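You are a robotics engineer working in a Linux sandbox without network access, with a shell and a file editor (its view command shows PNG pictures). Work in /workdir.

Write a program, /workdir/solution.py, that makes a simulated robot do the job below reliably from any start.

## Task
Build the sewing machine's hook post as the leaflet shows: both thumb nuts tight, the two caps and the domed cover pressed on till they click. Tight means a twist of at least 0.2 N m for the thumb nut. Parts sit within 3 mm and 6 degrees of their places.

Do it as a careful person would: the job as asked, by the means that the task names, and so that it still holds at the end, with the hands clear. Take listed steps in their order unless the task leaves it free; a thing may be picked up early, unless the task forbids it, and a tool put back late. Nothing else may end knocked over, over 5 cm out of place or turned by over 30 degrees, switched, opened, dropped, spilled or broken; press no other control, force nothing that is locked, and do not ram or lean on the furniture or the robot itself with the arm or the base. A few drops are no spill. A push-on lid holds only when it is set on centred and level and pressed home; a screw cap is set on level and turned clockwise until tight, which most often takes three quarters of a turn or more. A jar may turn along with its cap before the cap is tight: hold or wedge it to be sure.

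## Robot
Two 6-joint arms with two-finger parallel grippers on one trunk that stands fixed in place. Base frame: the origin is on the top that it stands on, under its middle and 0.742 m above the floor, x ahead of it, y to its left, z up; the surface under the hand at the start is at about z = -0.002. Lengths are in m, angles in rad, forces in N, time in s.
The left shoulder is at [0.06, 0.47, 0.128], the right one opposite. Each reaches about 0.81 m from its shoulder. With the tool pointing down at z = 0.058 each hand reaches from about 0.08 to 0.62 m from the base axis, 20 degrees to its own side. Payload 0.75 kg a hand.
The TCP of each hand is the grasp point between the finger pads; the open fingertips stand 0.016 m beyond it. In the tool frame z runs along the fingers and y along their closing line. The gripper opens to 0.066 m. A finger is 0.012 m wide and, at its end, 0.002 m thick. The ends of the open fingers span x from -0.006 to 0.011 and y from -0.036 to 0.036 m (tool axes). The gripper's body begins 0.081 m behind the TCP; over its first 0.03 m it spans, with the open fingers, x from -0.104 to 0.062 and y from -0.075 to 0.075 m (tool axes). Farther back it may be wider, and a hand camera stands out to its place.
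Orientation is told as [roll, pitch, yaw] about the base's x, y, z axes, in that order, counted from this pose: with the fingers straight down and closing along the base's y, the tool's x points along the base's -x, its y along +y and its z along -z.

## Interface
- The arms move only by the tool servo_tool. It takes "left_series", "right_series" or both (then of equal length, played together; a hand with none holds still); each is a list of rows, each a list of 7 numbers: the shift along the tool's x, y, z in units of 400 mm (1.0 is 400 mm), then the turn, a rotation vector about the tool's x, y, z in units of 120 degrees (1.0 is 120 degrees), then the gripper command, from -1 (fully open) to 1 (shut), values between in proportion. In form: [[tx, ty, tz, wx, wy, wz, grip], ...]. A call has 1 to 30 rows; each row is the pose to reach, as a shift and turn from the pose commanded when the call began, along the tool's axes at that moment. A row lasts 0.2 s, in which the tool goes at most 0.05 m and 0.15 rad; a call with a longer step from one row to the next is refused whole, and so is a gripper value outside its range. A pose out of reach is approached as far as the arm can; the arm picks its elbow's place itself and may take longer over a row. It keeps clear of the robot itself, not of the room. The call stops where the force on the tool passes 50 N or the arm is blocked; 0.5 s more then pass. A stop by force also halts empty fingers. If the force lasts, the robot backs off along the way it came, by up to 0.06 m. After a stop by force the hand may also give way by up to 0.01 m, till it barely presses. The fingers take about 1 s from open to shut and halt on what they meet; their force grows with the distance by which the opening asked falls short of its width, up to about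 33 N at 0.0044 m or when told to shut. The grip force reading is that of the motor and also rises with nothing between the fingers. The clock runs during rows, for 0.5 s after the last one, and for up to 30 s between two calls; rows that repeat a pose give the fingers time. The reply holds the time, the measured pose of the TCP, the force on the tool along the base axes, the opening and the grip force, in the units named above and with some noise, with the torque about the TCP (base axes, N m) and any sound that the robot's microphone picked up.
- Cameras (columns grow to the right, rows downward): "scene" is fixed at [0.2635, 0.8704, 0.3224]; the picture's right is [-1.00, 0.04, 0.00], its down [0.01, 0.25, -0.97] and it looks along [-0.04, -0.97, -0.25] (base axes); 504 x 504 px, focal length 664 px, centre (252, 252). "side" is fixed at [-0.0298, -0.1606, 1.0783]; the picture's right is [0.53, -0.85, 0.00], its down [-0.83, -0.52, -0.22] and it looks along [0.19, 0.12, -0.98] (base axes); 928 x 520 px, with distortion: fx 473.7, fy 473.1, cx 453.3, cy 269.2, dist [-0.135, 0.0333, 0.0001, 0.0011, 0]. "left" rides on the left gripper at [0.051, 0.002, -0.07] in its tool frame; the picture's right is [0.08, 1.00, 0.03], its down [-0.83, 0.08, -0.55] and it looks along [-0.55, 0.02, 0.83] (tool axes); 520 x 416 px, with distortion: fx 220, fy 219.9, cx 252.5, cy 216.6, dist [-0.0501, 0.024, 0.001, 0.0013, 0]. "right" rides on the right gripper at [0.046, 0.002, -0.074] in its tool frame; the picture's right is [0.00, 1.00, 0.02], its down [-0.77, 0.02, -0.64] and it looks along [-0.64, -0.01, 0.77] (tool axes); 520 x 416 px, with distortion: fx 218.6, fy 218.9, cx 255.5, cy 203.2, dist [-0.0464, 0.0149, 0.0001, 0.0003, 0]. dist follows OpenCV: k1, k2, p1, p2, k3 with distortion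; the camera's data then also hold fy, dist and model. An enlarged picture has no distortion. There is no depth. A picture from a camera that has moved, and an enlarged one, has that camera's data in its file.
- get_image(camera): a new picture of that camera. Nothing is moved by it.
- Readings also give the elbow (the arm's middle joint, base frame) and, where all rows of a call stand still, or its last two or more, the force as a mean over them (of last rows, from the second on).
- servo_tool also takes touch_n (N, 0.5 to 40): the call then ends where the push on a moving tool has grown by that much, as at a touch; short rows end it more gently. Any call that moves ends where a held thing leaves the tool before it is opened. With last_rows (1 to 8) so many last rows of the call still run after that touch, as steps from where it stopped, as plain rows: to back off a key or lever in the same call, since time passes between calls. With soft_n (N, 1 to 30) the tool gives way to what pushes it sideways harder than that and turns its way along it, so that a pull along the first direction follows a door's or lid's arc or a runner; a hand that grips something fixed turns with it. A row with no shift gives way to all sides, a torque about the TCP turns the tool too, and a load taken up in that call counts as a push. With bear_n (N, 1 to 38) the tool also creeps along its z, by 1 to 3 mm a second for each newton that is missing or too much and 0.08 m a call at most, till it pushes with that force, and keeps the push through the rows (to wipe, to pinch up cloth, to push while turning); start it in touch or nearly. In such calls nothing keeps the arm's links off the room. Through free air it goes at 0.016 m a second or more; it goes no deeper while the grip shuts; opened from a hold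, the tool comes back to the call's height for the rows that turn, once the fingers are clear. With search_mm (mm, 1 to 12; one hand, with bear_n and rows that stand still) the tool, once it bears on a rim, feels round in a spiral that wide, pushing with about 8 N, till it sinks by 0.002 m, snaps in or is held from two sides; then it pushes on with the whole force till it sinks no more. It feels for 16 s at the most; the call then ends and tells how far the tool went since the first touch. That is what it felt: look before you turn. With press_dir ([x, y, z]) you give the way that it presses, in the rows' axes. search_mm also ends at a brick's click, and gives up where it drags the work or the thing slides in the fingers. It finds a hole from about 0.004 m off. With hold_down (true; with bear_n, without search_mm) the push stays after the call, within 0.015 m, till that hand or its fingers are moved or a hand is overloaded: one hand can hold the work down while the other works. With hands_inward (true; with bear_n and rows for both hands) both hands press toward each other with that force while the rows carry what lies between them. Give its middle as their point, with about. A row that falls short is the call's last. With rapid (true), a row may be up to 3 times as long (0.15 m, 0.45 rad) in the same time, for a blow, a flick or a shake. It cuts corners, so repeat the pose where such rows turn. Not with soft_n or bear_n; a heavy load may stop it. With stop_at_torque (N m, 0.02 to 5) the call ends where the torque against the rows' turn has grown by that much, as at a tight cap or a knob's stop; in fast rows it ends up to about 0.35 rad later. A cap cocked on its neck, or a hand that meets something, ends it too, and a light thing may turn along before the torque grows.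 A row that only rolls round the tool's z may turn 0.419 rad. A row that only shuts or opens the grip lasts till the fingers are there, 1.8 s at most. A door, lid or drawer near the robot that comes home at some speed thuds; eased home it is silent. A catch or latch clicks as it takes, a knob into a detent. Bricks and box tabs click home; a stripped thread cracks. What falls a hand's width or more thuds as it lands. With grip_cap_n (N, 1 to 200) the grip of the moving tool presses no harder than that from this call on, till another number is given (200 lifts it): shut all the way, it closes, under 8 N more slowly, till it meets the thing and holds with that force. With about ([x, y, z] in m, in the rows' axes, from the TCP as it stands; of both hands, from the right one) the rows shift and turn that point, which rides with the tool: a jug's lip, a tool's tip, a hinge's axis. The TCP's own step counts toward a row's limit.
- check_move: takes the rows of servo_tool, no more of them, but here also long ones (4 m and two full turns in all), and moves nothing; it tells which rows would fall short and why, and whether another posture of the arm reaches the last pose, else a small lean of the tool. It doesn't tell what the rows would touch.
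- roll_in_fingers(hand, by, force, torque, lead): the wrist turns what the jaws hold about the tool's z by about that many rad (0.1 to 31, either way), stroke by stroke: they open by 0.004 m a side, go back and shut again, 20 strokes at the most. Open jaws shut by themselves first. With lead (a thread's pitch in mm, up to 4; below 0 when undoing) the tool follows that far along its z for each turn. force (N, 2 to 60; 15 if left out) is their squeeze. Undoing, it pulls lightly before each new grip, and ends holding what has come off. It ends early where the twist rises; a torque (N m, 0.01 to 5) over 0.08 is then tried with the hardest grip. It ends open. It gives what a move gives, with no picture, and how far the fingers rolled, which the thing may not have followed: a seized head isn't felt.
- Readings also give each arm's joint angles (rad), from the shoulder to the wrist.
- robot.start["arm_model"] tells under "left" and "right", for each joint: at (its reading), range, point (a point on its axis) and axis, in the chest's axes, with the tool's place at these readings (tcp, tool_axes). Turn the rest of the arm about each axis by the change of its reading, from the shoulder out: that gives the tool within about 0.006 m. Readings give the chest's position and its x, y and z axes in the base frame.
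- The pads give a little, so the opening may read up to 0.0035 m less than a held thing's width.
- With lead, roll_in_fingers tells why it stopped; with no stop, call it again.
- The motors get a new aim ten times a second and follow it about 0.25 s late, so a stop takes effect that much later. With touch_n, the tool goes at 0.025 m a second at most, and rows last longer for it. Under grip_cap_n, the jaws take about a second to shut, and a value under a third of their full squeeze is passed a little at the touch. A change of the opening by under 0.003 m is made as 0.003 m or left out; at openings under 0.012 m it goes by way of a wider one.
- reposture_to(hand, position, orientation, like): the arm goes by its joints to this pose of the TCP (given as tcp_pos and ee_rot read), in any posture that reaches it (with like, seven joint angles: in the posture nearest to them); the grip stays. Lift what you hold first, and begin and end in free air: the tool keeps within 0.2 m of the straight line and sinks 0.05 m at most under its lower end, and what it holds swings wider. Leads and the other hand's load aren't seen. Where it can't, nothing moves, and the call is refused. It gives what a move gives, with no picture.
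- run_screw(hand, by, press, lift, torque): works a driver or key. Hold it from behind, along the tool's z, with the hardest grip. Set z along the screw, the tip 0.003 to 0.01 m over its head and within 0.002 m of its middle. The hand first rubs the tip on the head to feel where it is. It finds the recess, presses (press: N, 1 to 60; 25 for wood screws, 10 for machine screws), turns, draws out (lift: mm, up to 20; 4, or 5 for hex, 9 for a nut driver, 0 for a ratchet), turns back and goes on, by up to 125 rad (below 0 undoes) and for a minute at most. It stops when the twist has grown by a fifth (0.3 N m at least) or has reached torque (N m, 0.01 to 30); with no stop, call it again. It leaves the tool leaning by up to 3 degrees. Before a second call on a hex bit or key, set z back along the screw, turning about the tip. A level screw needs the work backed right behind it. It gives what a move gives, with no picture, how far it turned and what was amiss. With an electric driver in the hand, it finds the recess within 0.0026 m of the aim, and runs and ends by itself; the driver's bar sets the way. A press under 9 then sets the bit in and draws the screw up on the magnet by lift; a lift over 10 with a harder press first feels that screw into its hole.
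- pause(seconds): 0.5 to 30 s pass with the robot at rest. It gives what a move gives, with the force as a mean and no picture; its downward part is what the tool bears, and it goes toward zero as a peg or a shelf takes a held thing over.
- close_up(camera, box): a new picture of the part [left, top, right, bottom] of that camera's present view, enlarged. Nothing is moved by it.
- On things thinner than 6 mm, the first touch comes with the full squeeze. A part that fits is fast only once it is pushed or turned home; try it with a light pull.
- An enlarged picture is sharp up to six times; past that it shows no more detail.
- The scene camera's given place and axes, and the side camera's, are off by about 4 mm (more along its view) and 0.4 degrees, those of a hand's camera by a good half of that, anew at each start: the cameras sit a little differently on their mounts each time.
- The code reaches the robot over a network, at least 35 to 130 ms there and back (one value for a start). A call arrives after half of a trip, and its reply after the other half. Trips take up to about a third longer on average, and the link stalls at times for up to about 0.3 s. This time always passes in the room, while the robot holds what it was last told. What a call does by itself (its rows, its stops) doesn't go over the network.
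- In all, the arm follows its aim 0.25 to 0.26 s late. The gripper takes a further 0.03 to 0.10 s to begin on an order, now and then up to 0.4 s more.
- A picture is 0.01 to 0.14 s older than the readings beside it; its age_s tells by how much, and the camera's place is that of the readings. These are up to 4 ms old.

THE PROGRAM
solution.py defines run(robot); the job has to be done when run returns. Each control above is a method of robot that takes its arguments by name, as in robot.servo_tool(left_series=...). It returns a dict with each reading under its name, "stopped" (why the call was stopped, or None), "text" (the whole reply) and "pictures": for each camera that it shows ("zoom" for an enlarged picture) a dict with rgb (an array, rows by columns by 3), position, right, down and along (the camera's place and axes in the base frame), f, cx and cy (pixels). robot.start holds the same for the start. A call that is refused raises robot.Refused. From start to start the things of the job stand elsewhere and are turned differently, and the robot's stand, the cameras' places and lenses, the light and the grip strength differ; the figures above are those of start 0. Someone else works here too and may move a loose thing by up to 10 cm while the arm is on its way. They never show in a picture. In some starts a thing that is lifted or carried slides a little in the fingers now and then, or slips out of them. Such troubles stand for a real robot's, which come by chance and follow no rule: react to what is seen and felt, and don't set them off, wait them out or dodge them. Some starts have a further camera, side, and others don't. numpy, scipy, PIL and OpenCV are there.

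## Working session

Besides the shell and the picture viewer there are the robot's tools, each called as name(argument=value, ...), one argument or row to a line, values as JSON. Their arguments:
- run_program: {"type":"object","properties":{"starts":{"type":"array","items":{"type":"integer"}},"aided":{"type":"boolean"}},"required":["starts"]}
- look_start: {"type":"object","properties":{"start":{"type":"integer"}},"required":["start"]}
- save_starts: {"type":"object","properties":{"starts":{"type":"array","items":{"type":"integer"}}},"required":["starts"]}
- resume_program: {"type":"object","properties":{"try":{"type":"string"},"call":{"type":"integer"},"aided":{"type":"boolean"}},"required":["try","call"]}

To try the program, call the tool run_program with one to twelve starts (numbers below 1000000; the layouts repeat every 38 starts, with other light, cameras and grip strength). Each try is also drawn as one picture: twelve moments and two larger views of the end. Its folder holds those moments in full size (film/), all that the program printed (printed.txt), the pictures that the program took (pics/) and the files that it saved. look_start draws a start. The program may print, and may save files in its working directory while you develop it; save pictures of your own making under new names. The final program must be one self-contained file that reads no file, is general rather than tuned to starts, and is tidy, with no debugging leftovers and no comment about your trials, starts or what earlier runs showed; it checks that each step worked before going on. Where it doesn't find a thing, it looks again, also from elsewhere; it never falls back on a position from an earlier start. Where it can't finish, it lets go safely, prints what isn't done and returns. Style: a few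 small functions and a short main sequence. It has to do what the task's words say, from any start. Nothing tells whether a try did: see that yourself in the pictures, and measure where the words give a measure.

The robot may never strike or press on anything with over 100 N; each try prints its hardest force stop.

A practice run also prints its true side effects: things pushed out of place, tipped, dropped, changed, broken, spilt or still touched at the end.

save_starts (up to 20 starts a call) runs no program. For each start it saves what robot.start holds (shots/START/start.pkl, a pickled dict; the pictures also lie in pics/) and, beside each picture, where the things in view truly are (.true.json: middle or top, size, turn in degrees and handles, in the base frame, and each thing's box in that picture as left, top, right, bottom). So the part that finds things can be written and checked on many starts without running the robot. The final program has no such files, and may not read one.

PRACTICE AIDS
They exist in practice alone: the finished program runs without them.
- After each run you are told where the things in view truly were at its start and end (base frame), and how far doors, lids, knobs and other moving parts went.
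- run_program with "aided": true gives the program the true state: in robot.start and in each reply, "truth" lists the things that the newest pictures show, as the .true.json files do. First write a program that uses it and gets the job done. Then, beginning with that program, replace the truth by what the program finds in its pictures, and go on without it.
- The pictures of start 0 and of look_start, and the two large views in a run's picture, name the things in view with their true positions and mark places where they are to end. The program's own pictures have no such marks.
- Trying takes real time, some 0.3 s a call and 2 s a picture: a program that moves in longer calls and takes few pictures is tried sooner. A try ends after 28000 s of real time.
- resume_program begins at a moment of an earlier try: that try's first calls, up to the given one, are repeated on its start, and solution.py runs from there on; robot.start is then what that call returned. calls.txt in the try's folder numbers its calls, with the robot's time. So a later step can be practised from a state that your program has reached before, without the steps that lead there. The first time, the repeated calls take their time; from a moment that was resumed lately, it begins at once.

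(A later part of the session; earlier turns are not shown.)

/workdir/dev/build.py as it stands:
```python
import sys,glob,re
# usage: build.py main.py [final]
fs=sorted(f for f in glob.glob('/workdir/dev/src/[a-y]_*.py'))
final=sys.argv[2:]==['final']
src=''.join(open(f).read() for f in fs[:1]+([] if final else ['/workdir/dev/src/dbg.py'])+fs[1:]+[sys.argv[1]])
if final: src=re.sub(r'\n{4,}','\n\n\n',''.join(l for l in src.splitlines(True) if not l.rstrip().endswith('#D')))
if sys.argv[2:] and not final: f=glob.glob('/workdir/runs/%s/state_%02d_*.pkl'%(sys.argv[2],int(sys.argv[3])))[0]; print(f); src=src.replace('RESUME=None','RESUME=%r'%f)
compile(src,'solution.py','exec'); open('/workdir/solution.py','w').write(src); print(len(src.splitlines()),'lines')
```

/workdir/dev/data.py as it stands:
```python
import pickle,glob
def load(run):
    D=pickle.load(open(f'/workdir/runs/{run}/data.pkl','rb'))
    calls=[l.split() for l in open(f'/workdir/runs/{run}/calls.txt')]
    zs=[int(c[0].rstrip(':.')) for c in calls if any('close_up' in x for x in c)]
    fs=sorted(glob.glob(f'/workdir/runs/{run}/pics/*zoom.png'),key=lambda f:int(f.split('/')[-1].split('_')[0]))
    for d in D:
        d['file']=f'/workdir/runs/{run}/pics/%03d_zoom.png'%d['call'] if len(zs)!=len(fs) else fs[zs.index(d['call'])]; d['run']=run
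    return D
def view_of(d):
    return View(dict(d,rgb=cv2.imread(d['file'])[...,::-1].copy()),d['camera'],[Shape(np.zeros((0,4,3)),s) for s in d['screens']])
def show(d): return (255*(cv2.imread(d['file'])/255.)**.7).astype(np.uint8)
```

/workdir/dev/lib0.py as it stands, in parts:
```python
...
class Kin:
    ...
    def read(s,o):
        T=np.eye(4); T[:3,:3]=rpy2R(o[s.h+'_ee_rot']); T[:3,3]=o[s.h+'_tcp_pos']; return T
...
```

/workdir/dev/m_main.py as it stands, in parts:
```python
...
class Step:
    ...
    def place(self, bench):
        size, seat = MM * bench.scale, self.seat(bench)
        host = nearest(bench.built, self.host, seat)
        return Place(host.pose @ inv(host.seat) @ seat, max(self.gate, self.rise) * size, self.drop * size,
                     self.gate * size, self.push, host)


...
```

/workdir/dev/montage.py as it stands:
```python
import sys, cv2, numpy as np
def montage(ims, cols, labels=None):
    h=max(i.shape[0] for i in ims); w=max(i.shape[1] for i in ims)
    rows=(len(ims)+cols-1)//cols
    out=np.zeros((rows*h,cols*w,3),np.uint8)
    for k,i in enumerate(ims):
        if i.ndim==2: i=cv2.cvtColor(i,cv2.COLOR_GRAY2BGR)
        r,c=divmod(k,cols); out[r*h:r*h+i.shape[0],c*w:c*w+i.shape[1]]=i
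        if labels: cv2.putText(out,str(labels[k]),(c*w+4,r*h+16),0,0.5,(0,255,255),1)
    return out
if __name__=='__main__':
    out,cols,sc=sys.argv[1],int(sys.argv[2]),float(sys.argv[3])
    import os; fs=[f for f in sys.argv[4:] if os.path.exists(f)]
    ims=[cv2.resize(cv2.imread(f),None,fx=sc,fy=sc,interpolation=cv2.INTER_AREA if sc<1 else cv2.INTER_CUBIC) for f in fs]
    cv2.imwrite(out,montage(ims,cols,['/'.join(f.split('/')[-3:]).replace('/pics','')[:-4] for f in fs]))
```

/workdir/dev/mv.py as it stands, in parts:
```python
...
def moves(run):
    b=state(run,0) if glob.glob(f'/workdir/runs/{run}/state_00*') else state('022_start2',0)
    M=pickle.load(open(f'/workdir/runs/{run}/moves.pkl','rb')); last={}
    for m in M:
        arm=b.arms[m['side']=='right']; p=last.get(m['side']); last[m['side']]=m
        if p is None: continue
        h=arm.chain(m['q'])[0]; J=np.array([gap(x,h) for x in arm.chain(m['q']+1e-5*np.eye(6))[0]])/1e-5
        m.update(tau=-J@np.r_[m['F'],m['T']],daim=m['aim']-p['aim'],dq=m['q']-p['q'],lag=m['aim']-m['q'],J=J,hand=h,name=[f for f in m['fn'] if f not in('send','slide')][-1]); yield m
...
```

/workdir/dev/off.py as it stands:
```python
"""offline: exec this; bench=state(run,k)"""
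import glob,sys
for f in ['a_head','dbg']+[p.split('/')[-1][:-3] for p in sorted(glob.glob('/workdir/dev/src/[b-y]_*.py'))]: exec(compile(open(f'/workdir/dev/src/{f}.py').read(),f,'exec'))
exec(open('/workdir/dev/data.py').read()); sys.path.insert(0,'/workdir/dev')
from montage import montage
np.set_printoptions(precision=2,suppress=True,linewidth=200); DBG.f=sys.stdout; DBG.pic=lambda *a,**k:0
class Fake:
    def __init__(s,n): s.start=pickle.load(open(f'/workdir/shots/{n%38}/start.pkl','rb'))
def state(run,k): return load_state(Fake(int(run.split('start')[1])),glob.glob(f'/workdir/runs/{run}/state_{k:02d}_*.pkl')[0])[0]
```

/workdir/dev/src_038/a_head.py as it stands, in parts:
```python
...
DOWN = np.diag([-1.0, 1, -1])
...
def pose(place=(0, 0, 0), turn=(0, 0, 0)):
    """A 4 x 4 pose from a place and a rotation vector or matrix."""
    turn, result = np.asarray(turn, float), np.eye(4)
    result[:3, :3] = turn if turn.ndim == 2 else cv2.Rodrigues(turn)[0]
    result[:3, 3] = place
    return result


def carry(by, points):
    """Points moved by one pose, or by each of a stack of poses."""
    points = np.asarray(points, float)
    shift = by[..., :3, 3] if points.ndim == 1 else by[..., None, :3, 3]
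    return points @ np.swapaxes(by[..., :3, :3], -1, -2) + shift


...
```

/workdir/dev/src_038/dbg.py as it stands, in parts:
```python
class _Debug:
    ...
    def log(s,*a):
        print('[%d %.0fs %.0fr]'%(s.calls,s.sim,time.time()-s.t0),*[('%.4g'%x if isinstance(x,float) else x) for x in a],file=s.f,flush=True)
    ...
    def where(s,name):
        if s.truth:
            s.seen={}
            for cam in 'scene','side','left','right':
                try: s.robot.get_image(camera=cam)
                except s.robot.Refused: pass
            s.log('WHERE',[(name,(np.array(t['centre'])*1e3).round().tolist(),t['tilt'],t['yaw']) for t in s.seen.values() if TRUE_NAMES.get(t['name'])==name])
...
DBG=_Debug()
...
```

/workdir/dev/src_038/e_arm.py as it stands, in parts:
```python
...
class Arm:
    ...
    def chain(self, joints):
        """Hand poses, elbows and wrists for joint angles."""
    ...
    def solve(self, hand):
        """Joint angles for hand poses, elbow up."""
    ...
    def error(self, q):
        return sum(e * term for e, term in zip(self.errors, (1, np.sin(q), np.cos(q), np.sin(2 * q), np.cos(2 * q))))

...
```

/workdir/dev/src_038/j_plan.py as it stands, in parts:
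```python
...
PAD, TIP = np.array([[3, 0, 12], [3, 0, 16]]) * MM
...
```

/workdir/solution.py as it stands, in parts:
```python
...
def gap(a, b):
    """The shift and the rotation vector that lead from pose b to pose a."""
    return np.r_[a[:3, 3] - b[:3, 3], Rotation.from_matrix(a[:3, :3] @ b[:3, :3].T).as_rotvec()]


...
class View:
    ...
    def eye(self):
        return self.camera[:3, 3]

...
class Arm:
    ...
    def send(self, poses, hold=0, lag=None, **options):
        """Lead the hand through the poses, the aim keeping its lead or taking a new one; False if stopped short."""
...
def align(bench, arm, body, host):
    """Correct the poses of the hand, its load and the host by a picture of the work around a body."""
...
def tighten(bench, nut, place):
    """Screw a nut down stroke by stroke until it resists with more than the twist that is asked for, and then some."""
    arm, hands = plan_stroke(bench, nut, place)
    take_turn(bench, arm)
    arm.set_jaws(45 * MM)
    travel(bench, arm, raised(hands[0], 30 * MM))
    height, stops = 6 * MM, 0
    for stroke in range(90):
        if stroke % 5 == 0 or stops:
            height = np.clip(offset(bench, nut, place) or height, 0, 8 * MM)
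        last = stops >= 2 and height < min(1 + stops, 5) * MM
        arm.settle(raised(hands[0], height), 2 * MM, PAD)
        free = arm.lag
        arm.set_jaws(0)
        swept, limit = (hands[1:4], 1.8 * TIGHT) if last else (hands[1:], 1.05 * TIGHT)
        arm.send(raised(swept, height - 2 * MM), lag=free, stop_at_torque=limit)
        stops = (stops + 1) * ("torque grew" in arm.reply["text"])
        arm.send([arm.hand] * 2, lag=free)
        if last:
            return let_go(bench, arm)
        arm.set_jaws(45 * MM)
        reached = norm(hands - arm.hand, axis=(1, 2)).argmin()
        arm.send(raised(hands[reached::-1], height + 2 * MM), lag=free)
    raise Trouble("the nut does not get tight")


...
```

```bash
cd /workdir && python3 dev/build.py dev/m_main.py && python3 - <<'E'
s=open('/workdir/solution.py').read()
s=s.replace("        arm.send([arm.hand] * 2, lag=free)\n","        arm.send([arm.hand] * 2, lag=free)\n        DBG.where('nut'); DBG.log('fix', gap(arm.fix, np.eye(4))*1e3, 'height', height*1e3); align(bench, arm, nut.body, place.host)\n        if stroke == 1: 1/0\n")
open('/workdir/solution.py','w').write(s)
E
grep -n "1/0" solution.py
```

```text
1867 lines
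1716:        if stroke == 1: 1/0
```

run_program(
  starts=[3802],
  aided=true,
)

```text
start 3802: the program ran to its end; ended at 744 s after 490 calls; force stops 0; side effects: none; picture: runs/042_start3802/film.png
truly, at the start (base frame, m): flanged bush middle [0.438, 0.053, 0.01], turned 22.0 degrees; short feed shaft middle [0.456, -0.299, 0.069], turned -13.0 degrees; flanged bush middle [0.211, 0.356, 0.01], turned -82.0 degrees; long hook shaft middle [0.493, -0.368, 0.078], turned 168.0 degrees; post column middle [0.463, 0.406, 0.053], turned -101.0 degrees; head plate middle [0.333, -0.081, 0.012], turned -72.0 degrees; ball bearing middle [0.441, -0.113, 0.0], turned -117.0 degrees; rotary hook middle [0.265, 0.515, 0.01], turned -96.0 degrees; green bobbin middle [0.337, 0.554, 0.002], turned -157.0 degrees; feed wheel middle [0.359, 0.281, 0.015], turned 88.0 degrees; thumb nut middle [0.231, 0.26, 0.009], turned 66.0 degrees; thumb nut middle [0.33, 0.404, 0.009], turned -1.0 degrees; bobbin cap middle [0.169, -0.208, 0.001], turned -92.0 degrees; needle plate cap middle [0.457, 0.124, 0.004], turned 60.0 degrees; domed cover middle [0.265, 0.008, 0.017], turned -137.0 degrees; slotted block middle [0.36, 0.281, 0.004], turned -92.0 degrees
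truly, at the end (base frame, m): short feed shaft middle [0.357, 0.111, 0.076], turned 0.0 degrees; long hook shaft middle [0.355, 0.074, 0.085], turned -79.0 degrees; post column middle [0.356, 0.092, 0.08], turned 88.0 degrees; head plate middle [0.333, -0.081, 0.012], turned -72.0 degrees; ball bearing middle [0.441, -0.113, 0.0], turned -117.0 degrees; rotary hook middle [0.265, 0.515, 0.01], turned -96.0 degrees; green bobbin middle [0.337, 0.554, 0.002], turned -157.0 degrees; feed wheel middle [0.359, 0.281, 0.015], turned 88.0 degrees; thumb nut middle [0.353, 0.012, 0.049], turned 41.0 degrees; thumb nut middle [0.33, 0.404, 0.009], turned -1.0 degrees; bobbin cap middle [0.169, -0.208, 0.001], turned -92.0 degrees; needle plate cap middle [0.457, 0.124, 0.004], turned 60.0 degrees; domed cover middle [0.265, 0.008, 0.017], turned -137.0 degrees; slotted block middle [0.36, 0.281, 0.004], turned -92.0 degrees; shaft block middle [0.466, -0.335, 0.012], turned 117.0 degrees
the bush is not where it was
Traceback (most recent call last):
  File "solution.py", line 1863, in run
    persist(bench, steps[0])
    ~~~~~~~^^^^^^^^^^^^^^^^^
  File "solution.py", line 1829, in persist
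    return install(bench, step)
  File "solution.py", line 1797, in install
    step.fasten(bench, thing, place)
    ~~~~~~~~~~~^^^^^^^^^^^^^^^^^^^^^
  File "solution.py", line 1716, in tighten
    if stroke == 1: 1/0
                    ~^~
ZeroDivisionError: division by zero
```

```bash
cd /workdir && grep -n "fingers\|sight\|calibrated\|plate" runs/042_start3802/log.txt | cut -c1-200; dev/sk 042_start3802 2 5; tail -32 runs/042_start3802/log.txt | grep -v '^  \|^Trace' | cut -c1-220
```

```text
1:[1 0s 1r] fingers left 0.9399 [-0.01  0.21 -1.21  0.58 -0.69 -1.23]
2:[2 0s 1r] fingers right 0.8816 [ 1.67  0.86 -0.62  1.36 -0.85 -2.93]
3:[6 5s 5r] plate 0.8139 694.2 [ 0.35  0.1  -0.01 -0.02  0.05 -1.62]
4:[7 5s 6r] sight left 0.8815 [ 24.3  -10.45  -1.42   2.28 -33.81  34.3 ]
5:[8 5s 6r] sight right 0.8714 [ -8.23   4.36   3.91  21.1   45.9  -31.34]
6:[11 13s 11r] sight left 0.8195 [ -1.45  -6.19   1.7  -23.5   -6.23 -12.72]
7:[13 15s 14r] sight left 0.8781 [-0.53 -0.26  0.49 -2.43  2.24 -1.47]
8:[15 19s 16r] sight left 0.8541 [-0.82 -2.25  0.01 -3.87  2.83 -3.55]
9:[18 27s 22r] sight left 0.846 [-0.35 -1.09  0.38  1.07 -3.59  2.31]
10:[20 31s 25r] sight left 0.8565 [ 0.31  1.26 -1.28  2.43 -0.02  0.52]
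11:[22 35s 28r] sight left 0.8406 [ 1.59  0.11  0.65 -3.02 -2.71 -1.77]
12:[24 38s 31r] sight left 0.9102 [-1.47 -0.68  0.04  2.23 -2.26  1.07]
13:[29 53s 40r] sight right 0.8654 [-3.86 -0.67  0.7  -5.4   6.27  4.57]
14:[31 56s 42r] sight right 0.9025 [ 0.09 -0.28  1.47 -0.05 -2.16 -0.43]
15:[33 59s 45r] sight right 0.8635 [-0.19  0.42 -0.69 -0.47  0.41 -0.26]
16:[35 62s 48r] sight right 0.8703 [ 0.28  0.6  -0.08  0.24 -0.72  0.16]
17:[37 65s 51r] sight right 0.8429 [ 0.47  0.28 -1.03  1.92 -0.22  2.18]
18:[40 73s 56r] sight right 0.8714 [-0.07 -0.17  0.42  2.86 -1.   -0.15]
19:[42 76s 59r] sight right 0.8666 [ 0.18  0.45  0.26  3.98 -0.65  0.68]
20:[42 76s 59r] calibrated 0.9757 [  353.97    93.5     -4.68    -0.      -0.   -1599.23] [array([ 15.96,   0.68,  -1.52, -30.53,  25.67,  23.17]), array([ 23.18,   6.13,  -4.63, -45.3 , -17.24,  -2.4

283 plan long shaft 1.507 via 0 right 2 lean -45 pre0.92 pre0.92 w8.8/9.8 24.6:0 21.9:-2 22.1:0 18.9:1 15.0:0 14.9:0 14.6:2 11.8:1 4.0:-1(2,3) 0.4:2 0.2:7(-1,-4) 0.2:8(-1,-3) =1.3 @324
      C(0.92 1.2)
328 plan short shaft 2.605 via 0 right 2 lean 45 pre0.67 pre0.68 w8.8/9.8 25.5:0 25.1:2 24.1:2(-1,-2) 17.8:0(0,2) 16.8:3 12.9:0 8.4:0 5.0:1 3.2:1 2.0:0 2.0:2 1.9:6 1.9:7 1.9:10 =1.8 @369
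      C(0.72 1.5)
373 plan column 1.605 via 0 left 0 lean 45 pre0.84 pre0.81 w40.6/41.0 20.5:0 18.3:0(-2,0) 17.5:0 14.6:0 10.1:0 8.7:0 3.7:-1 1.8:0 -0.2:2 -0.9:4(-1,2) -0.9:5(-1,2) -1.0:10(-1,2) =-0.7 @414
      C(0.78 -0.8)
418 plan nut 1.821 via 0 left 0 lean 0 pre0.50 pre0.51 w24.8/26.3 L(0.54 x-0.0 z0.6 r11) L(0.53 x0.0 z0.1 r0) L(0.52 x-0.0 z-0.1 r0) 15.3:1 12.3:0 9.7:1 6.1:1 6.1:9 5.9:12 5.9:12 L(0.55 x0.0 z-0.0 r9) =6.1 @450
      C(0.54 6.7) C(0.60 6.3) <WHERE [('nut', [353.0, 12.0, 49.0], 0, 146.0), ('nut', [330.0, 404.0, 9.0], 0, -1.0)]> <WHERE [('nut', [353.0, 12.0, 49.0], 0, 41.0), ('nut', [330.0, 404.0, 9.0], 0, -1.0)]>
[449 688s 648r]   relaxed [-0.03 -0.97 -5.94 -4.65  0.25  0.95] [-3.9  6.   6.3]
[450 688s 648r] align 0.8062 [-0.41 -0.71 -0.46  0.01  0.04 -5.88]
[450 688s 648r] load 0.5496 [ 0.04 -0.   -0.03  2.31  9.65 -0.03]
[450 688s 648r] left 6.136
[454 694s 652r] align 0.7869 [-0.41 -0.6  -0.4   0.12  0.05  0.08]
[454 694s 652r] CHECK nut 0.5363 1054 [-0.19  0.19  6.72] [-0.36 -0.32  0.  ] 0.9955
[454 694s 652r] stroke 6.373 right 8 30
[460 707s 660r] align 0.7565 [ 0.45  0.05 -0.17 -0.03  0.19  0.42]
[460 707s 660r] CHECK nut 0.601 1186 [-0.38  0.36  6.27] [ 0.43  0.15 -0.  ] 0.996
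[464 716s 667r] twist 0 0 -0.1279 25.2
[469 717s 670r] WHERE [('nut', [353.0, 12.0, 49.0], 0, 146.0), ('nut', [330.0, 404.0, 9.0], 0, -1.0)]
[469 717s 670r] fix [-0.45  0.1   0.11  0.03 -0.19 -0.42] height 6.265
[470 717s 670r] align 0.693 [ 1.2   0.12 -0.48  0.16  0.2   0.41]
[475 728s 679r] twist 1 0 -0.1968 24.8
[480 729s 682r] WHERE [('nut', [353.0, 12.0, 49.0], 0, 41.0), ('nut', [330.0, 404.0, 9.0], 0, -1.0)]
[480 729s 682r] fix [-1.2   0.02  0.41 -0.16 -0.2  -0.41] height 6.265
[481 729s 682r] align 0.6913 [ 1.24  0.2  -0.33  0.15  0.12  0.37]
[481 729s 682r] Traceback (most recent call last):
ZeroDivisionError: division by zero

[490 743s 690r] END
```

```bash
cd /workdir && cat > /tmp/a.py <<'E'
exec(open('/workdir/dev/off.py').read())
np.set_printoptions(precision=3,suppress=True,linewidth=200)
run='042_start3802'
M=pickle.load(open(f'/workdir/runs/{run}/moves.pkl','rb')); b=state(run,5); a=b.arms[1]
P=lambda q: (carry(a.chain(q+a.error(q))[0],PAD)*1e3).round(1)
for m in M:
    if 458<m['call']<477: print(m['call'],m['n'],m['fn'][-2:],m['q'],P(m['q']),'read',a.chain(m['q'])[0][:3,3],'lag',((m['aim']-m['q'])*1e3).round(),m['F'])
for q in [0.824, 0.77, 1.012, 0.583, 1.356, -1.6],[1.103, 0.494, 1.459, -0.384, 0.787, 0.878]:
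    q=np.array(q); print(q,a.chain(q)[0][:3,3])
for p,r in ([0.3561, 0.0082, 0.0708],[0.017, -0.569, 2.293]),([0.3576, 0.0019, 0.0787],[0.05, -0.51, 0.429]):
    q=a.solve(pose(p,Rotation.from_euler('xyz',r).as_matrix()@DOWN)); print(q,P(q))
E
python3 /tmp/a.py
```

```text
459 7 ['travel', 'send'] [ 0.846 -0.622  0.768  0.554  1.424 -1.545] [341.4  17.2  73.3] read [0.347 0.01  0.092] lag [-1. -1.  3.  5. -1. -0.] [-6.12 -6.09 -0.4 ]
461 9 ['slide', 'send'] [ 0.828 -0.605  0.791  0.578  1.374 -1.582] [350.7  17.6  59.5] read [0.356 0.011 0.078] lag [ -5.  -2.  23.   8. -13. -13.] [2.1 1.8 3. ]
462 4 ['slide', 'send'] [ 0.823 -0.605  0.81   0.58   1.362 -1.595] [351.6  14.9  53.8] read [0.357 0.008 0.073] lag [-4.  4. 11.  9. -2. -8.] [1.3 1.  3.1]
463 1 ['set_jaws', 'send'] [ 0.823 -0.604  0.812  0.58   1.361 -1.596] [351.3  14.6  52.7] read [0.357 0.008 0.072] lag [-4.  3.  9.  9. -1. -6.] [-2.65 -2.72  2.  ]
464 14 ['tighten', 'send'] [ 1.108 -0.85   1.259 -0.388  0.783  0.895] [353.6  14.6  52.2] read [0.356 0.003 0.063] lag [-2. 12.  1.  4. 12. -6.] [-1.1 -4.4  3.5]
465 2 ['tighten', 'send'] [ 1.109 -0.849  1.257 -0.389  0.786  0.897] [353.7  14.7  52.2] read [0.356 0.003 0.063] lag [ -5.   3.  14.  10.  -5. -10.] [-1.5 -2.   4.1]
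471 1 ['set_jaws', 'send'] [ 1.106 -0.846  1.264 -0.386  0.781  0.888] [353.6  12.5  47.8] read [0.356 0.001 0.058] lag [-2. -0.  6.  6. -0. -2.] [-0.43 -0.09  2.54]
472 15 ['tighten', 'send'] [ 0.821 -0.597  0.812  0.59   1.367 -1.593] [349.9  13.9  49.8] read [0.356 0.007 0.069] lag [-2. -1.  2.  0. -0. -8.] [-9.9 -9.6  0.7]
473 4 ['slide', 'send'] [ 0.82  -0.594  0.801  0.582  1.367 -1.596] [352.8  14.7  50.5] read [0.359 0.008 0.07 ] lag [ 0. -7.  8.  1. -4. -7.] [-0.3  0.2  0.4]
474 1 ['set_jaws', 'send'] [ 0.821 -0.594  0.801  0.578  1.372 -1.6  ] [352.3  13.6  50.1] read [0.358 0.007 0.069] lag [-1. -7.  8.  5. -8. -4.] [-5.26 -5.89  0.51]
475 14 ['tighten', 'send'] [ 1.111 -0.847  1.259 -0.387  0.789  0.897] [352.1  13.9  49.9] read [0.354 0.002 0.061] lag [-2. -1. -3. -4.  3. -9.] [-2.8 -4.7 -0.7]
476 2 ['tighten', 'send'] [ 1.112 -0.846  1.258 -0.39   0.791  0.9  ] [352.1  13.8  49.8] read [0.354 0.002 0.061] lag [ -1.  -9.  10.   3.  -6. -10.] [2.3 4.8 0.7]
[ 0.824  0.77   1.012  0.583  1.356 -1.6  ] [-0.026 -0.406 -0.386]
[ 1.103  0.494  1.459 -0.384  0.787  0.878] [ 0.1   -0.509 -0.377]
[ 0.825 -0.607  0.82   0.583  1.353 -1.601] [350.3  15.1  51.8]
[ 1.104 -0.881  1.262 -0.385  0.787  0.879] [355.8  13.7  68.3]
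```

```bash
cd /workdir && cat > solution.py <<'E'
def run(robot):
    print("\n".join(l for l in robot.start["text"].split("\n") if not l.startswith(("left", "chest"))))
    r = robot.get_image(camera="right")
    print([t for t in r.get("truth", []) if "nut" in str(t)][0])
    r = robot.pause(seconds=1.0)
    print(r["right_tcp_pos"])
E
```

```text
(no output)
```

resume_program(
  try="038_start3802",
  call=425,
  aided=true,
)

```text
start 3802: the program ran to its end; ended at 720 s after 2 calls; force stops 0; side effects: post nut0 is still touched; picture: runs/043_start3802/film.png
truly, at the start (base frame, m): flanged bush middle [0.438, 0.053, 0.01], turned 22.0 degrees; short feed shaft middle [0.456, -0.299, 0.069], turned -13.0 degrees; flanged bush middle [0.211, 0.356, 0.01], turned -82.0 degrees; long hook shaft middle [0.493, -0.368, 0.078], turned 168.0 degrees; post column middle [0.463, 0.406, 0.053], turned -101.0 degrees; head plate middle [0.333, -0.081, 0.012], turned -72.0 degrees; ball bearing middle [0.441, -0.113, 0.0], turned -117.0 degrees; rotary hook middle [0.265, 0.515, 0.01], turned -96.0 degrees; green bobbin middle [0.337, 0.554, 0.002], turned -157.0 degrees; feed wheel middle [0.359, 0.281, 0.015], turned 88.0 degrees; thumb nut middle [0.231, 0.26, 0.009], turned 66.0 degrees; thumb nut middle [0.33, 0.404, 0.009], turned -1.0 degrees; bobbin cap middle [0.169, -0.208, 0.001], turned -92.0 degrees; needle plate cap middle [0.457, 0.124, 0.004], turned 60.0 degrees; domed cover middle [0.265, 0.008, 0.017], turned -137.0 degrees; slotted block middle [0.36, 0.281, 0.004], turned -92.0 degrees
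truly, at the end (base frame, m): short feed shaft middle [0.357, 0.111, 0.076], turned 97.0 degrees; long hook shaft middle [0.355, 0.074, 0.085], turned -77.0 degrees; post column middle [0.356, 0.092, 0.08], turned 88.0 degrees; head plate middle [0.333, -0.081, 0.012], turned -72.0 degrees; ball bearing middle [0.441, -0.113, 0.0], turned -117.0 degrees; rotary hook middle [0.265, 0.515, 0.01], turned -96.0 degrees; green bobbin middle [0.337, 0.554, 0.002], turned -157.0 degrees; feed wheel middle [0.359, 0.281, 0.015], turned 88.0 degrees; thumb nut middle [0.354, 0.011, 0.064], turned 147.0 degrees; thumb nut middle [0.33, 0.404, 0.009], turned -1.0 degrees; bobbin cap middle [0.169, -0.208, 0.001], turned -92.0 degrees; needle plate cap middle [0.457, 0.124, 0.004], turned 60.0 degrees; domed cover middle [0.265, 0.008, 0.017], turned -137.0 degrees; leaflet middle [0.606, 0.052, 0.132], turned -94.0 degrees; slotted block middle [0.36, 0.281, 0.004], turned -92.0 degrees; shaft block middle [0.467, -0.338, 0.012], turned 118.0 degrees
time_s: 717.9
right_tcp_pos: [0.3567, 0.0018, 0.077]
right_ee_rot: [0.049, -0.508, 0.426]
right_force: [-3.8, -8.9, -1.3]
right_ft_torque: [0.15, 0.04, 0.05]
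right_width: 0.0252
right_grip_force: 33.0
right_joint angles: [1.105, 0.496, 0.0, 1.459, -0.386, 0.789, 0.883]
right_elbow: [0.148, -0.296, 0.364]
right joints allow a turn about the tool's z of: [2.094, -3.84]
{'name': 'thumb nut', 'centre': [0.353, 0.011, 0.064], 'size': [0.026, 0.026, 0.024], 'yaw': 147.0, 'tilt': 2, 'foot_top_z': [0.051, 0.076]}
[0.3571, 0.0017, 0.0771]
```

resume_program(
  try="038_start3802",
  call=423,
  aided=true,
)

```text
start 3802: the program ran to its end; ended at 715 s after 2 calls; force stops 0; side effects: none; picture: runs/044_start3802/film.png
truly, at the start (base frame, m): flanged bush middle [0.438, 0.053, 0.01], turned 22.0 degrees; short feed shaft middle [0.456, -0.299, 0.069], turned -13.0 degrees; flanged bush middle [0.211, 0.356, 0.01], turned -82.0 degrees; long hook shaft middle [0.493, -0.368, 0.078], turned 168.0 degrees; post column middle [0.463, 0.406, 0.053], turned -101.0 degrees; head plate middle [0.333, -0.081, 0.012], turned -72.0 degrees; ball bearing middle [0.441, -0.113, 0.0], turned -117.0 degrees; rotary hook middle [0.265, 0.515, 0.01], turned -96.0 degrees; green bobbin middle [0.337, 0.554, 0.002], turned -157.0 degrees; feed wheel middle [0.359, 0.281, 0.015], turned 88.0 degrees; thumb nut middle [0.231, 0.26, 0.009], turned 66.0 degrees; thumb nut middle [0.33, 0.404, 0.009], turned -1.0 degrees; bobbin cap middle [0.169, -0.208, 0.001], turned -92.0 degrees; needle plate cap middle [0.457, 0.124, 0.004], turned 60.0 degrees; domed cover middle [0.265, 0.008, 0.017], turned -137.0 degrees; slotted block middle [0.36, 0.281, 0.004], turned -92.0 degrees
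truly, at the end (base frame, m): flanged bush middle [0.355, 0.074, 0.02], turned -43.0 degrees; short feed shaft middle [0.357, 0.111, 0.076], turned 97.0 degrees; flanged bush middle [0.357, 0.111, 0.02], turned 15.0 degrees; long hook shaft middle [0.355, 0.074, 0.085], turned -77.0 degrees; post column middle [0.356, 0.092, 0.08], turned 88.0 degrees; head plate middle [0.333, -0.081, 0.012], turned -72.0 degrees; ball bearing middle [0.441, -0.113, 0.0], turned -117.0 degrees; rotary hook middle [0.265, 0.515, 0.01], turned -96.0 degrees; green bobbin middle [0.337, 0.554, 0.002], turned -157.0 degrees; feed wheel middle [0.359, 0.281, 0.015], turned 88.0 degrees; thumb nut middle [0.352, 0.012, 0.049], turned -108.0 degrees; thumb nut middle [0.33, 0.404, 0.009], turned -1.0 degrees; bobbin cap middle [0.169, -0.208, 0.001], turned -92.0 degrees; needle plate cap middle [0.457, 0.124, 0.004], turned 60.0 degrees; domed cover middle [0.265, 0.008, 0.017], turned -137.0 degrees; leaflet middle [0.606, 0.052, 0.132], turned -94.0 degrees
time_s: 713.4
right_tcp_pos: [0.3563, 0.0082, 0.0708]
right_ee_rot: [0.021, -0.569, 2.286]
right_force: [3.7, 3.8, -4.2]
right_ft_torque: [-0.14, 0.05, 0.09]
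right_width: 0.0451
right_grip_force: 0.0
right_joint angles: [0.824, 0.77, 0.0, 1.012, 0.583, 1.356, -1.597]
right_elbow: [0.231, -0.285, 0.302]
right joints allow a turn about the tool's z of: [4.538, -1.396]
{'name': 'thumb nut', 'centre': [0.352, 0.012, 0.049], 'size': [0.026, 0.026, 0.024], 'yaw': -108.0, 'tilt': 0, 'foot_top_z': [0.037, 0.062]}
[0.3563, 0.0082, 0.0708]
```

resume_program(
  try="038_start3802",
  call=421,
  aided=true,
)

```text
start 3802: the program ran to its end; ended at 712 s after 2 calls; force stops 0; side effects: none; picture: runs/045_start3802/film.png
truly, at the start (base frame, m): flanged bush middle [0.438, 0.053, 0.01], turned 22.0 degrees; short feed shaft middle [0.456, -0.299, 0.069], turned -13.0 degrees; flanged bush middle [0.211, 0.356, 0.01], turned -82.0 degrees; long hook shaft middle [0.493, -0.368, 0.078], turned 168.0 degrees; post column middle [0.463, 0.406, 0.053], turned -101.0 degrees; head plate middle [0.333, -0.081, 0.012], turned -72.0 degrees; ball bearing middle [0.441, -0.113, 0.0], turned -117.0 degrees; rotary hook middle [0.265, 0.515, 0.01], turned -96.0 degrees; green bobbin middle [0.337, 0.554, 0.002], turned -157.0 degrees; feed wheel middle [0.359, 0.281, 0.015], turned 88.0 degrees; thumb nut middle [0.231, 0.26, 0.009], turned 66.0 degrees; thumb nut middle [0.33, 0.404, 0.009], turned -1.0 degrees; bobbin cap middle [0.169, -0.208, 0.001], turned -92.0 degrees; needle plate cap middle [0.457, 0.124, 0.004], turned 60.0 degrees; domed cover middle [0.265, 0.008, 0.017], turned -137.0 degrees; slotted block middle [0.36, 0.281, 0.004], turned -92.0 degrees
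truly, at the end (base frame, m): flanged bush middle [0.355, 0.074, 0.02], turned -43.0 degrees; short feed shaft middle [0.357, 0.111, 0.076], turned 97.0 degrees; flanged bush middle [0.357, 0.111, 0.02], turned 15.0 degrees; long hook shaft middle [0.355, 0.074, 0.085], turned -77.0 degrees; post column middle [0.356, 0.092, 0.08], turned 88.0 degrees; head plate middle [0.333, -0.081, 0.012], turned -72.0 degrees; ball bearing middle [0.441, -0.113, 0.0], turned -117.0 degrees; rotary hook middle [0.265, 0.515, 0.01], turned -96.0 degrees; green bobbin middle [0.337, 0.554, 0.002], turned -157.0 degrees; feed wheel middle [0.359, 0.281, 0.015], turned 88.0 degrees; thumb nut middle [0.352, 0.012, 0.049], turned -108.0 degrees; thumb nut middle [0.33, 0.404, 0.009], turned -1.0 degrees; bobbin cap middle [0.169, -0.208, 0.001], turned -92.0 degrees; needle plate cap middle [0.457, 0.124, 0.004], turned 60.0 degrees; domed cover middle [0.265, 0.008, 0.017], turned -137.0 degrees; leaflet middle [0.606, 0.052, 0.132], turned -94.0 degrees
time_s: 710.6
right_tcp_pos: [0.3552, 0.0073, 0.0675]
right_ee_rot: [0.031, -0.569, 2.281]
right_force: [-1.7, -1.7, -4.1]
right_ft_torque: [0.11, -0.07, -0.07]
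right_width: 0.0451
right_grip_force: 0.0
right_joint angles: [0.824, 0.773, 0.0, 1.019, 0.583, 1.356, -1.597]
right_elbow: [0.231, -0.285, 0.301]
right joints allow a turn about the tool's z of: [4.538, -1.396]
{'name': 'thumb nut', 'centre': [0.352, 0.012, 0.049], 'size': [0.026, 0.026, 0.024], 'yaw': -108.0, 'tilt': 0, 'foot_top_z': [0.037, 0.062]}
[0.3553, 0.0074, 0.0677]
```

```bash
cd /workdir && cp /tmp/final_038.py solution.py; cat > /tmp/a.py <<'E'
exec(open('/workdir/dev/off.py').read())
np.set_printoptions(precision=0,suppress=True,linewidth=200)
for d in sorted(glob.glob('/workdir/runs/03[67]_*')):
    run=d.split('/')[-1]
    M=pickle.load(open(d+'/moves.pkl','rb')); b=state(run,5); idx={m['call']:k for k,m in enumerate(M)}
    groups=[]
    for l in open(d+'/log.txt'):
        if ' twist ' in l:
            if ' twist 0 ' in l: groups.append([])
            groups[-1].append(idx[int(l[1:].split()[0])])
    out=''
    for g in groups:
        a=b.arms[M[g[0]]['side']=='right']
        dz=lambda m:(carry(a.chain(m['aim'])[0],PAD)-carry(a.chain(m['q'])[0],PAD))[2]*1e3
        A=[];B=[]
        for i in g:
            j=i-2
            while 'slide' in M[j]['fn']: j-=1
            A.append(dz(M[j]));B.append(dz(M[i-2]))
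        A=np.array(A);B=np.array(B); Fz=np.array([M[i]['F'][2] for i in g]); C=np.array([dz(M[i]) for i in g])
        out+=' | first arr %5.1f set %5.1f end %5.1f F%3.0f; arr %5.1f±%.1f set %5.1f±%.1f'%(A[0],B[0],C[0],Fz[0],A[1:].mean(),A[1:].std(),B[1:].mean(),B[1:].std())
    print(run[9:].ljust(3),out)
E
python3 /tmp/a.py
```

```text
100  | first arr  -1.4 set  -2.1 end  -3.2 F -2; arr  -0.1±1.0 set  -0.5±1.3 | first arr  -5.4 set -11.9 end -10.6 F  4; arr  -4.5±1.9 set  -5.5±3.0
106  | first arr  -1.7 set   7.7 end   8.0 F -0; arr  -2.1±0.4 set  -2.5±0.9 | first arr  -7.4 set  -7.2 end  -9.3 F  4; arr  -1.1±0.4 set  -1.6±1.2
108  | first arr  -0.2 set  -3.8 end  -6.4 F 12; arr  -1.0±0.6 set  -1.4±0.9 | first arr -10.7 set  -5.7 end  -4.5 F  2; arr   0.5±1.1 set  -1.4±3.5
113  | first arr  -1.6 set  -3.9 end  -4.6 F  7; arr  -1.5±0.5 set  -1.8±1.0 | first arr   5.8 set  -5.7 end  -7.3 F  5; arr   3.2±1.2 set   0.8±6.9
76   | first arr   1.2 set  -4.3 end  -7.7 F 12; arr  -0.9±0.4 set  -1.2±0.7 | first arr  -3.2 set  -7.0 end  -7.4 F  5; arr  -2.9±0.7 set  -3.3±1.1
85   | first arr  -2.3 set  -2.3 end  -5.3 F  4; arr  -0.9±0.8 set  -0.9±0.9 | first arr  -3.6 set  -9.9 end  -9.7 F  3; arr  -1.9±2.2 set  -3.6±3.9
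87   | first arr  -0.4 set  -1.3 end  -2.8 F  2; arr   1.2±0.8 set   0.7±1.2 | first arr  -1.4 set  -4.5 end  -7.0 F  5; arr   0.6±0.8 set  -0.5±1.9
91   | first arr   2.9 set   2.3 end   1.0 F  0; arr   3.8±1.9 set   3.3±2.0 | first arr   0.8 set  -5.1 end  -5.5 F  3; arr   0.5±0.8 set  -1.1±5.9
102  | first arr   2.1 set   1.4 end   0.2 F  0; arr   1.1±1.4 set   0.8±1.8 | first arr   4.8 set  -2.0 end   0.2 F  0; arr   5.8±1.2 set   3.8±3.8
103  | first arr   3.8 set   0.1 end  -3.2 F  6; arr   3.4±1.3 set   2.8±2.0 | first arr   6.1 set  -5.6 end  -7.2 F  7; arr   5.3±1.1 set   4.1±3.1
84   | first arr   9.1 set  -1.2 end  -4.0 F 10; arr  -0.0±0.8 set  -0.3±1.0 | first arr -10.8 set -10.8 end  -7.7 F  2; arr  -5.5±1.6 set  -6.0±1.9
86   | first arr  -2.5 set  -5.3 end  -7.7 F  4; arr  -2.4±0.6 set  -2.8±0.9 | first arr   1.5 set  -6.3 end  -6.8 F  5; arr   3.3±1.4 set   0.0±4.7
88   | first arr  -4.2 set  -4.2 end  -6.9 F  1; arr  -2.1±0.5 set  -2.3±0.6 | first arr   4.0 set  -4.1 end  -3.8 F  0; arr   3.9±1.3 set   2.8±3.2
89   | first arr  -3.2 set  -7.0 end  -9.3 F  3; arr  -3.4±0.4 set  -3.8±0.7 | first arr   0.1 set  -6.7 end  -7.1 F  4; arr   0.3±1.3 set  -1.1±6.0
95   | first arr  -1.8 set  -4.7 end  -7.4 F 16; arr  -0.9±0.3 set  -1.4±0.8 | first arr  -3.6 set  -3.6 end  -4.2 F  2; arr   1.3±4.6 set   1.5±5.0
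96   | first arr   2.6 set  -0.9 end  -3.0 F 11; arr   0.8±0.8 set   0.4±1.0 | first arr  -1.6 set  -1.2 end  -1.2 F  6; arr   2.2±1.5 set   1.8±1.8
97   | first arr  -0.1 set  -3.2 end  -3.4 F  7; arr   0.2±0.6 set  -0.2±1.1 | first arr  -0.8 set  -9.5 end  -9.0 F  2; arr  -0.5±1.0 set  -2.7±5.9
99   | first arr   1.1 set  -1.2 end  -3.6 F  4; arr   0.4±0.6 set   0.1±0.8 | first arr  -3.0 set  -1.7 end  -0.0 F  2; arr   4.2±4.0 set   2.2±5.0
```

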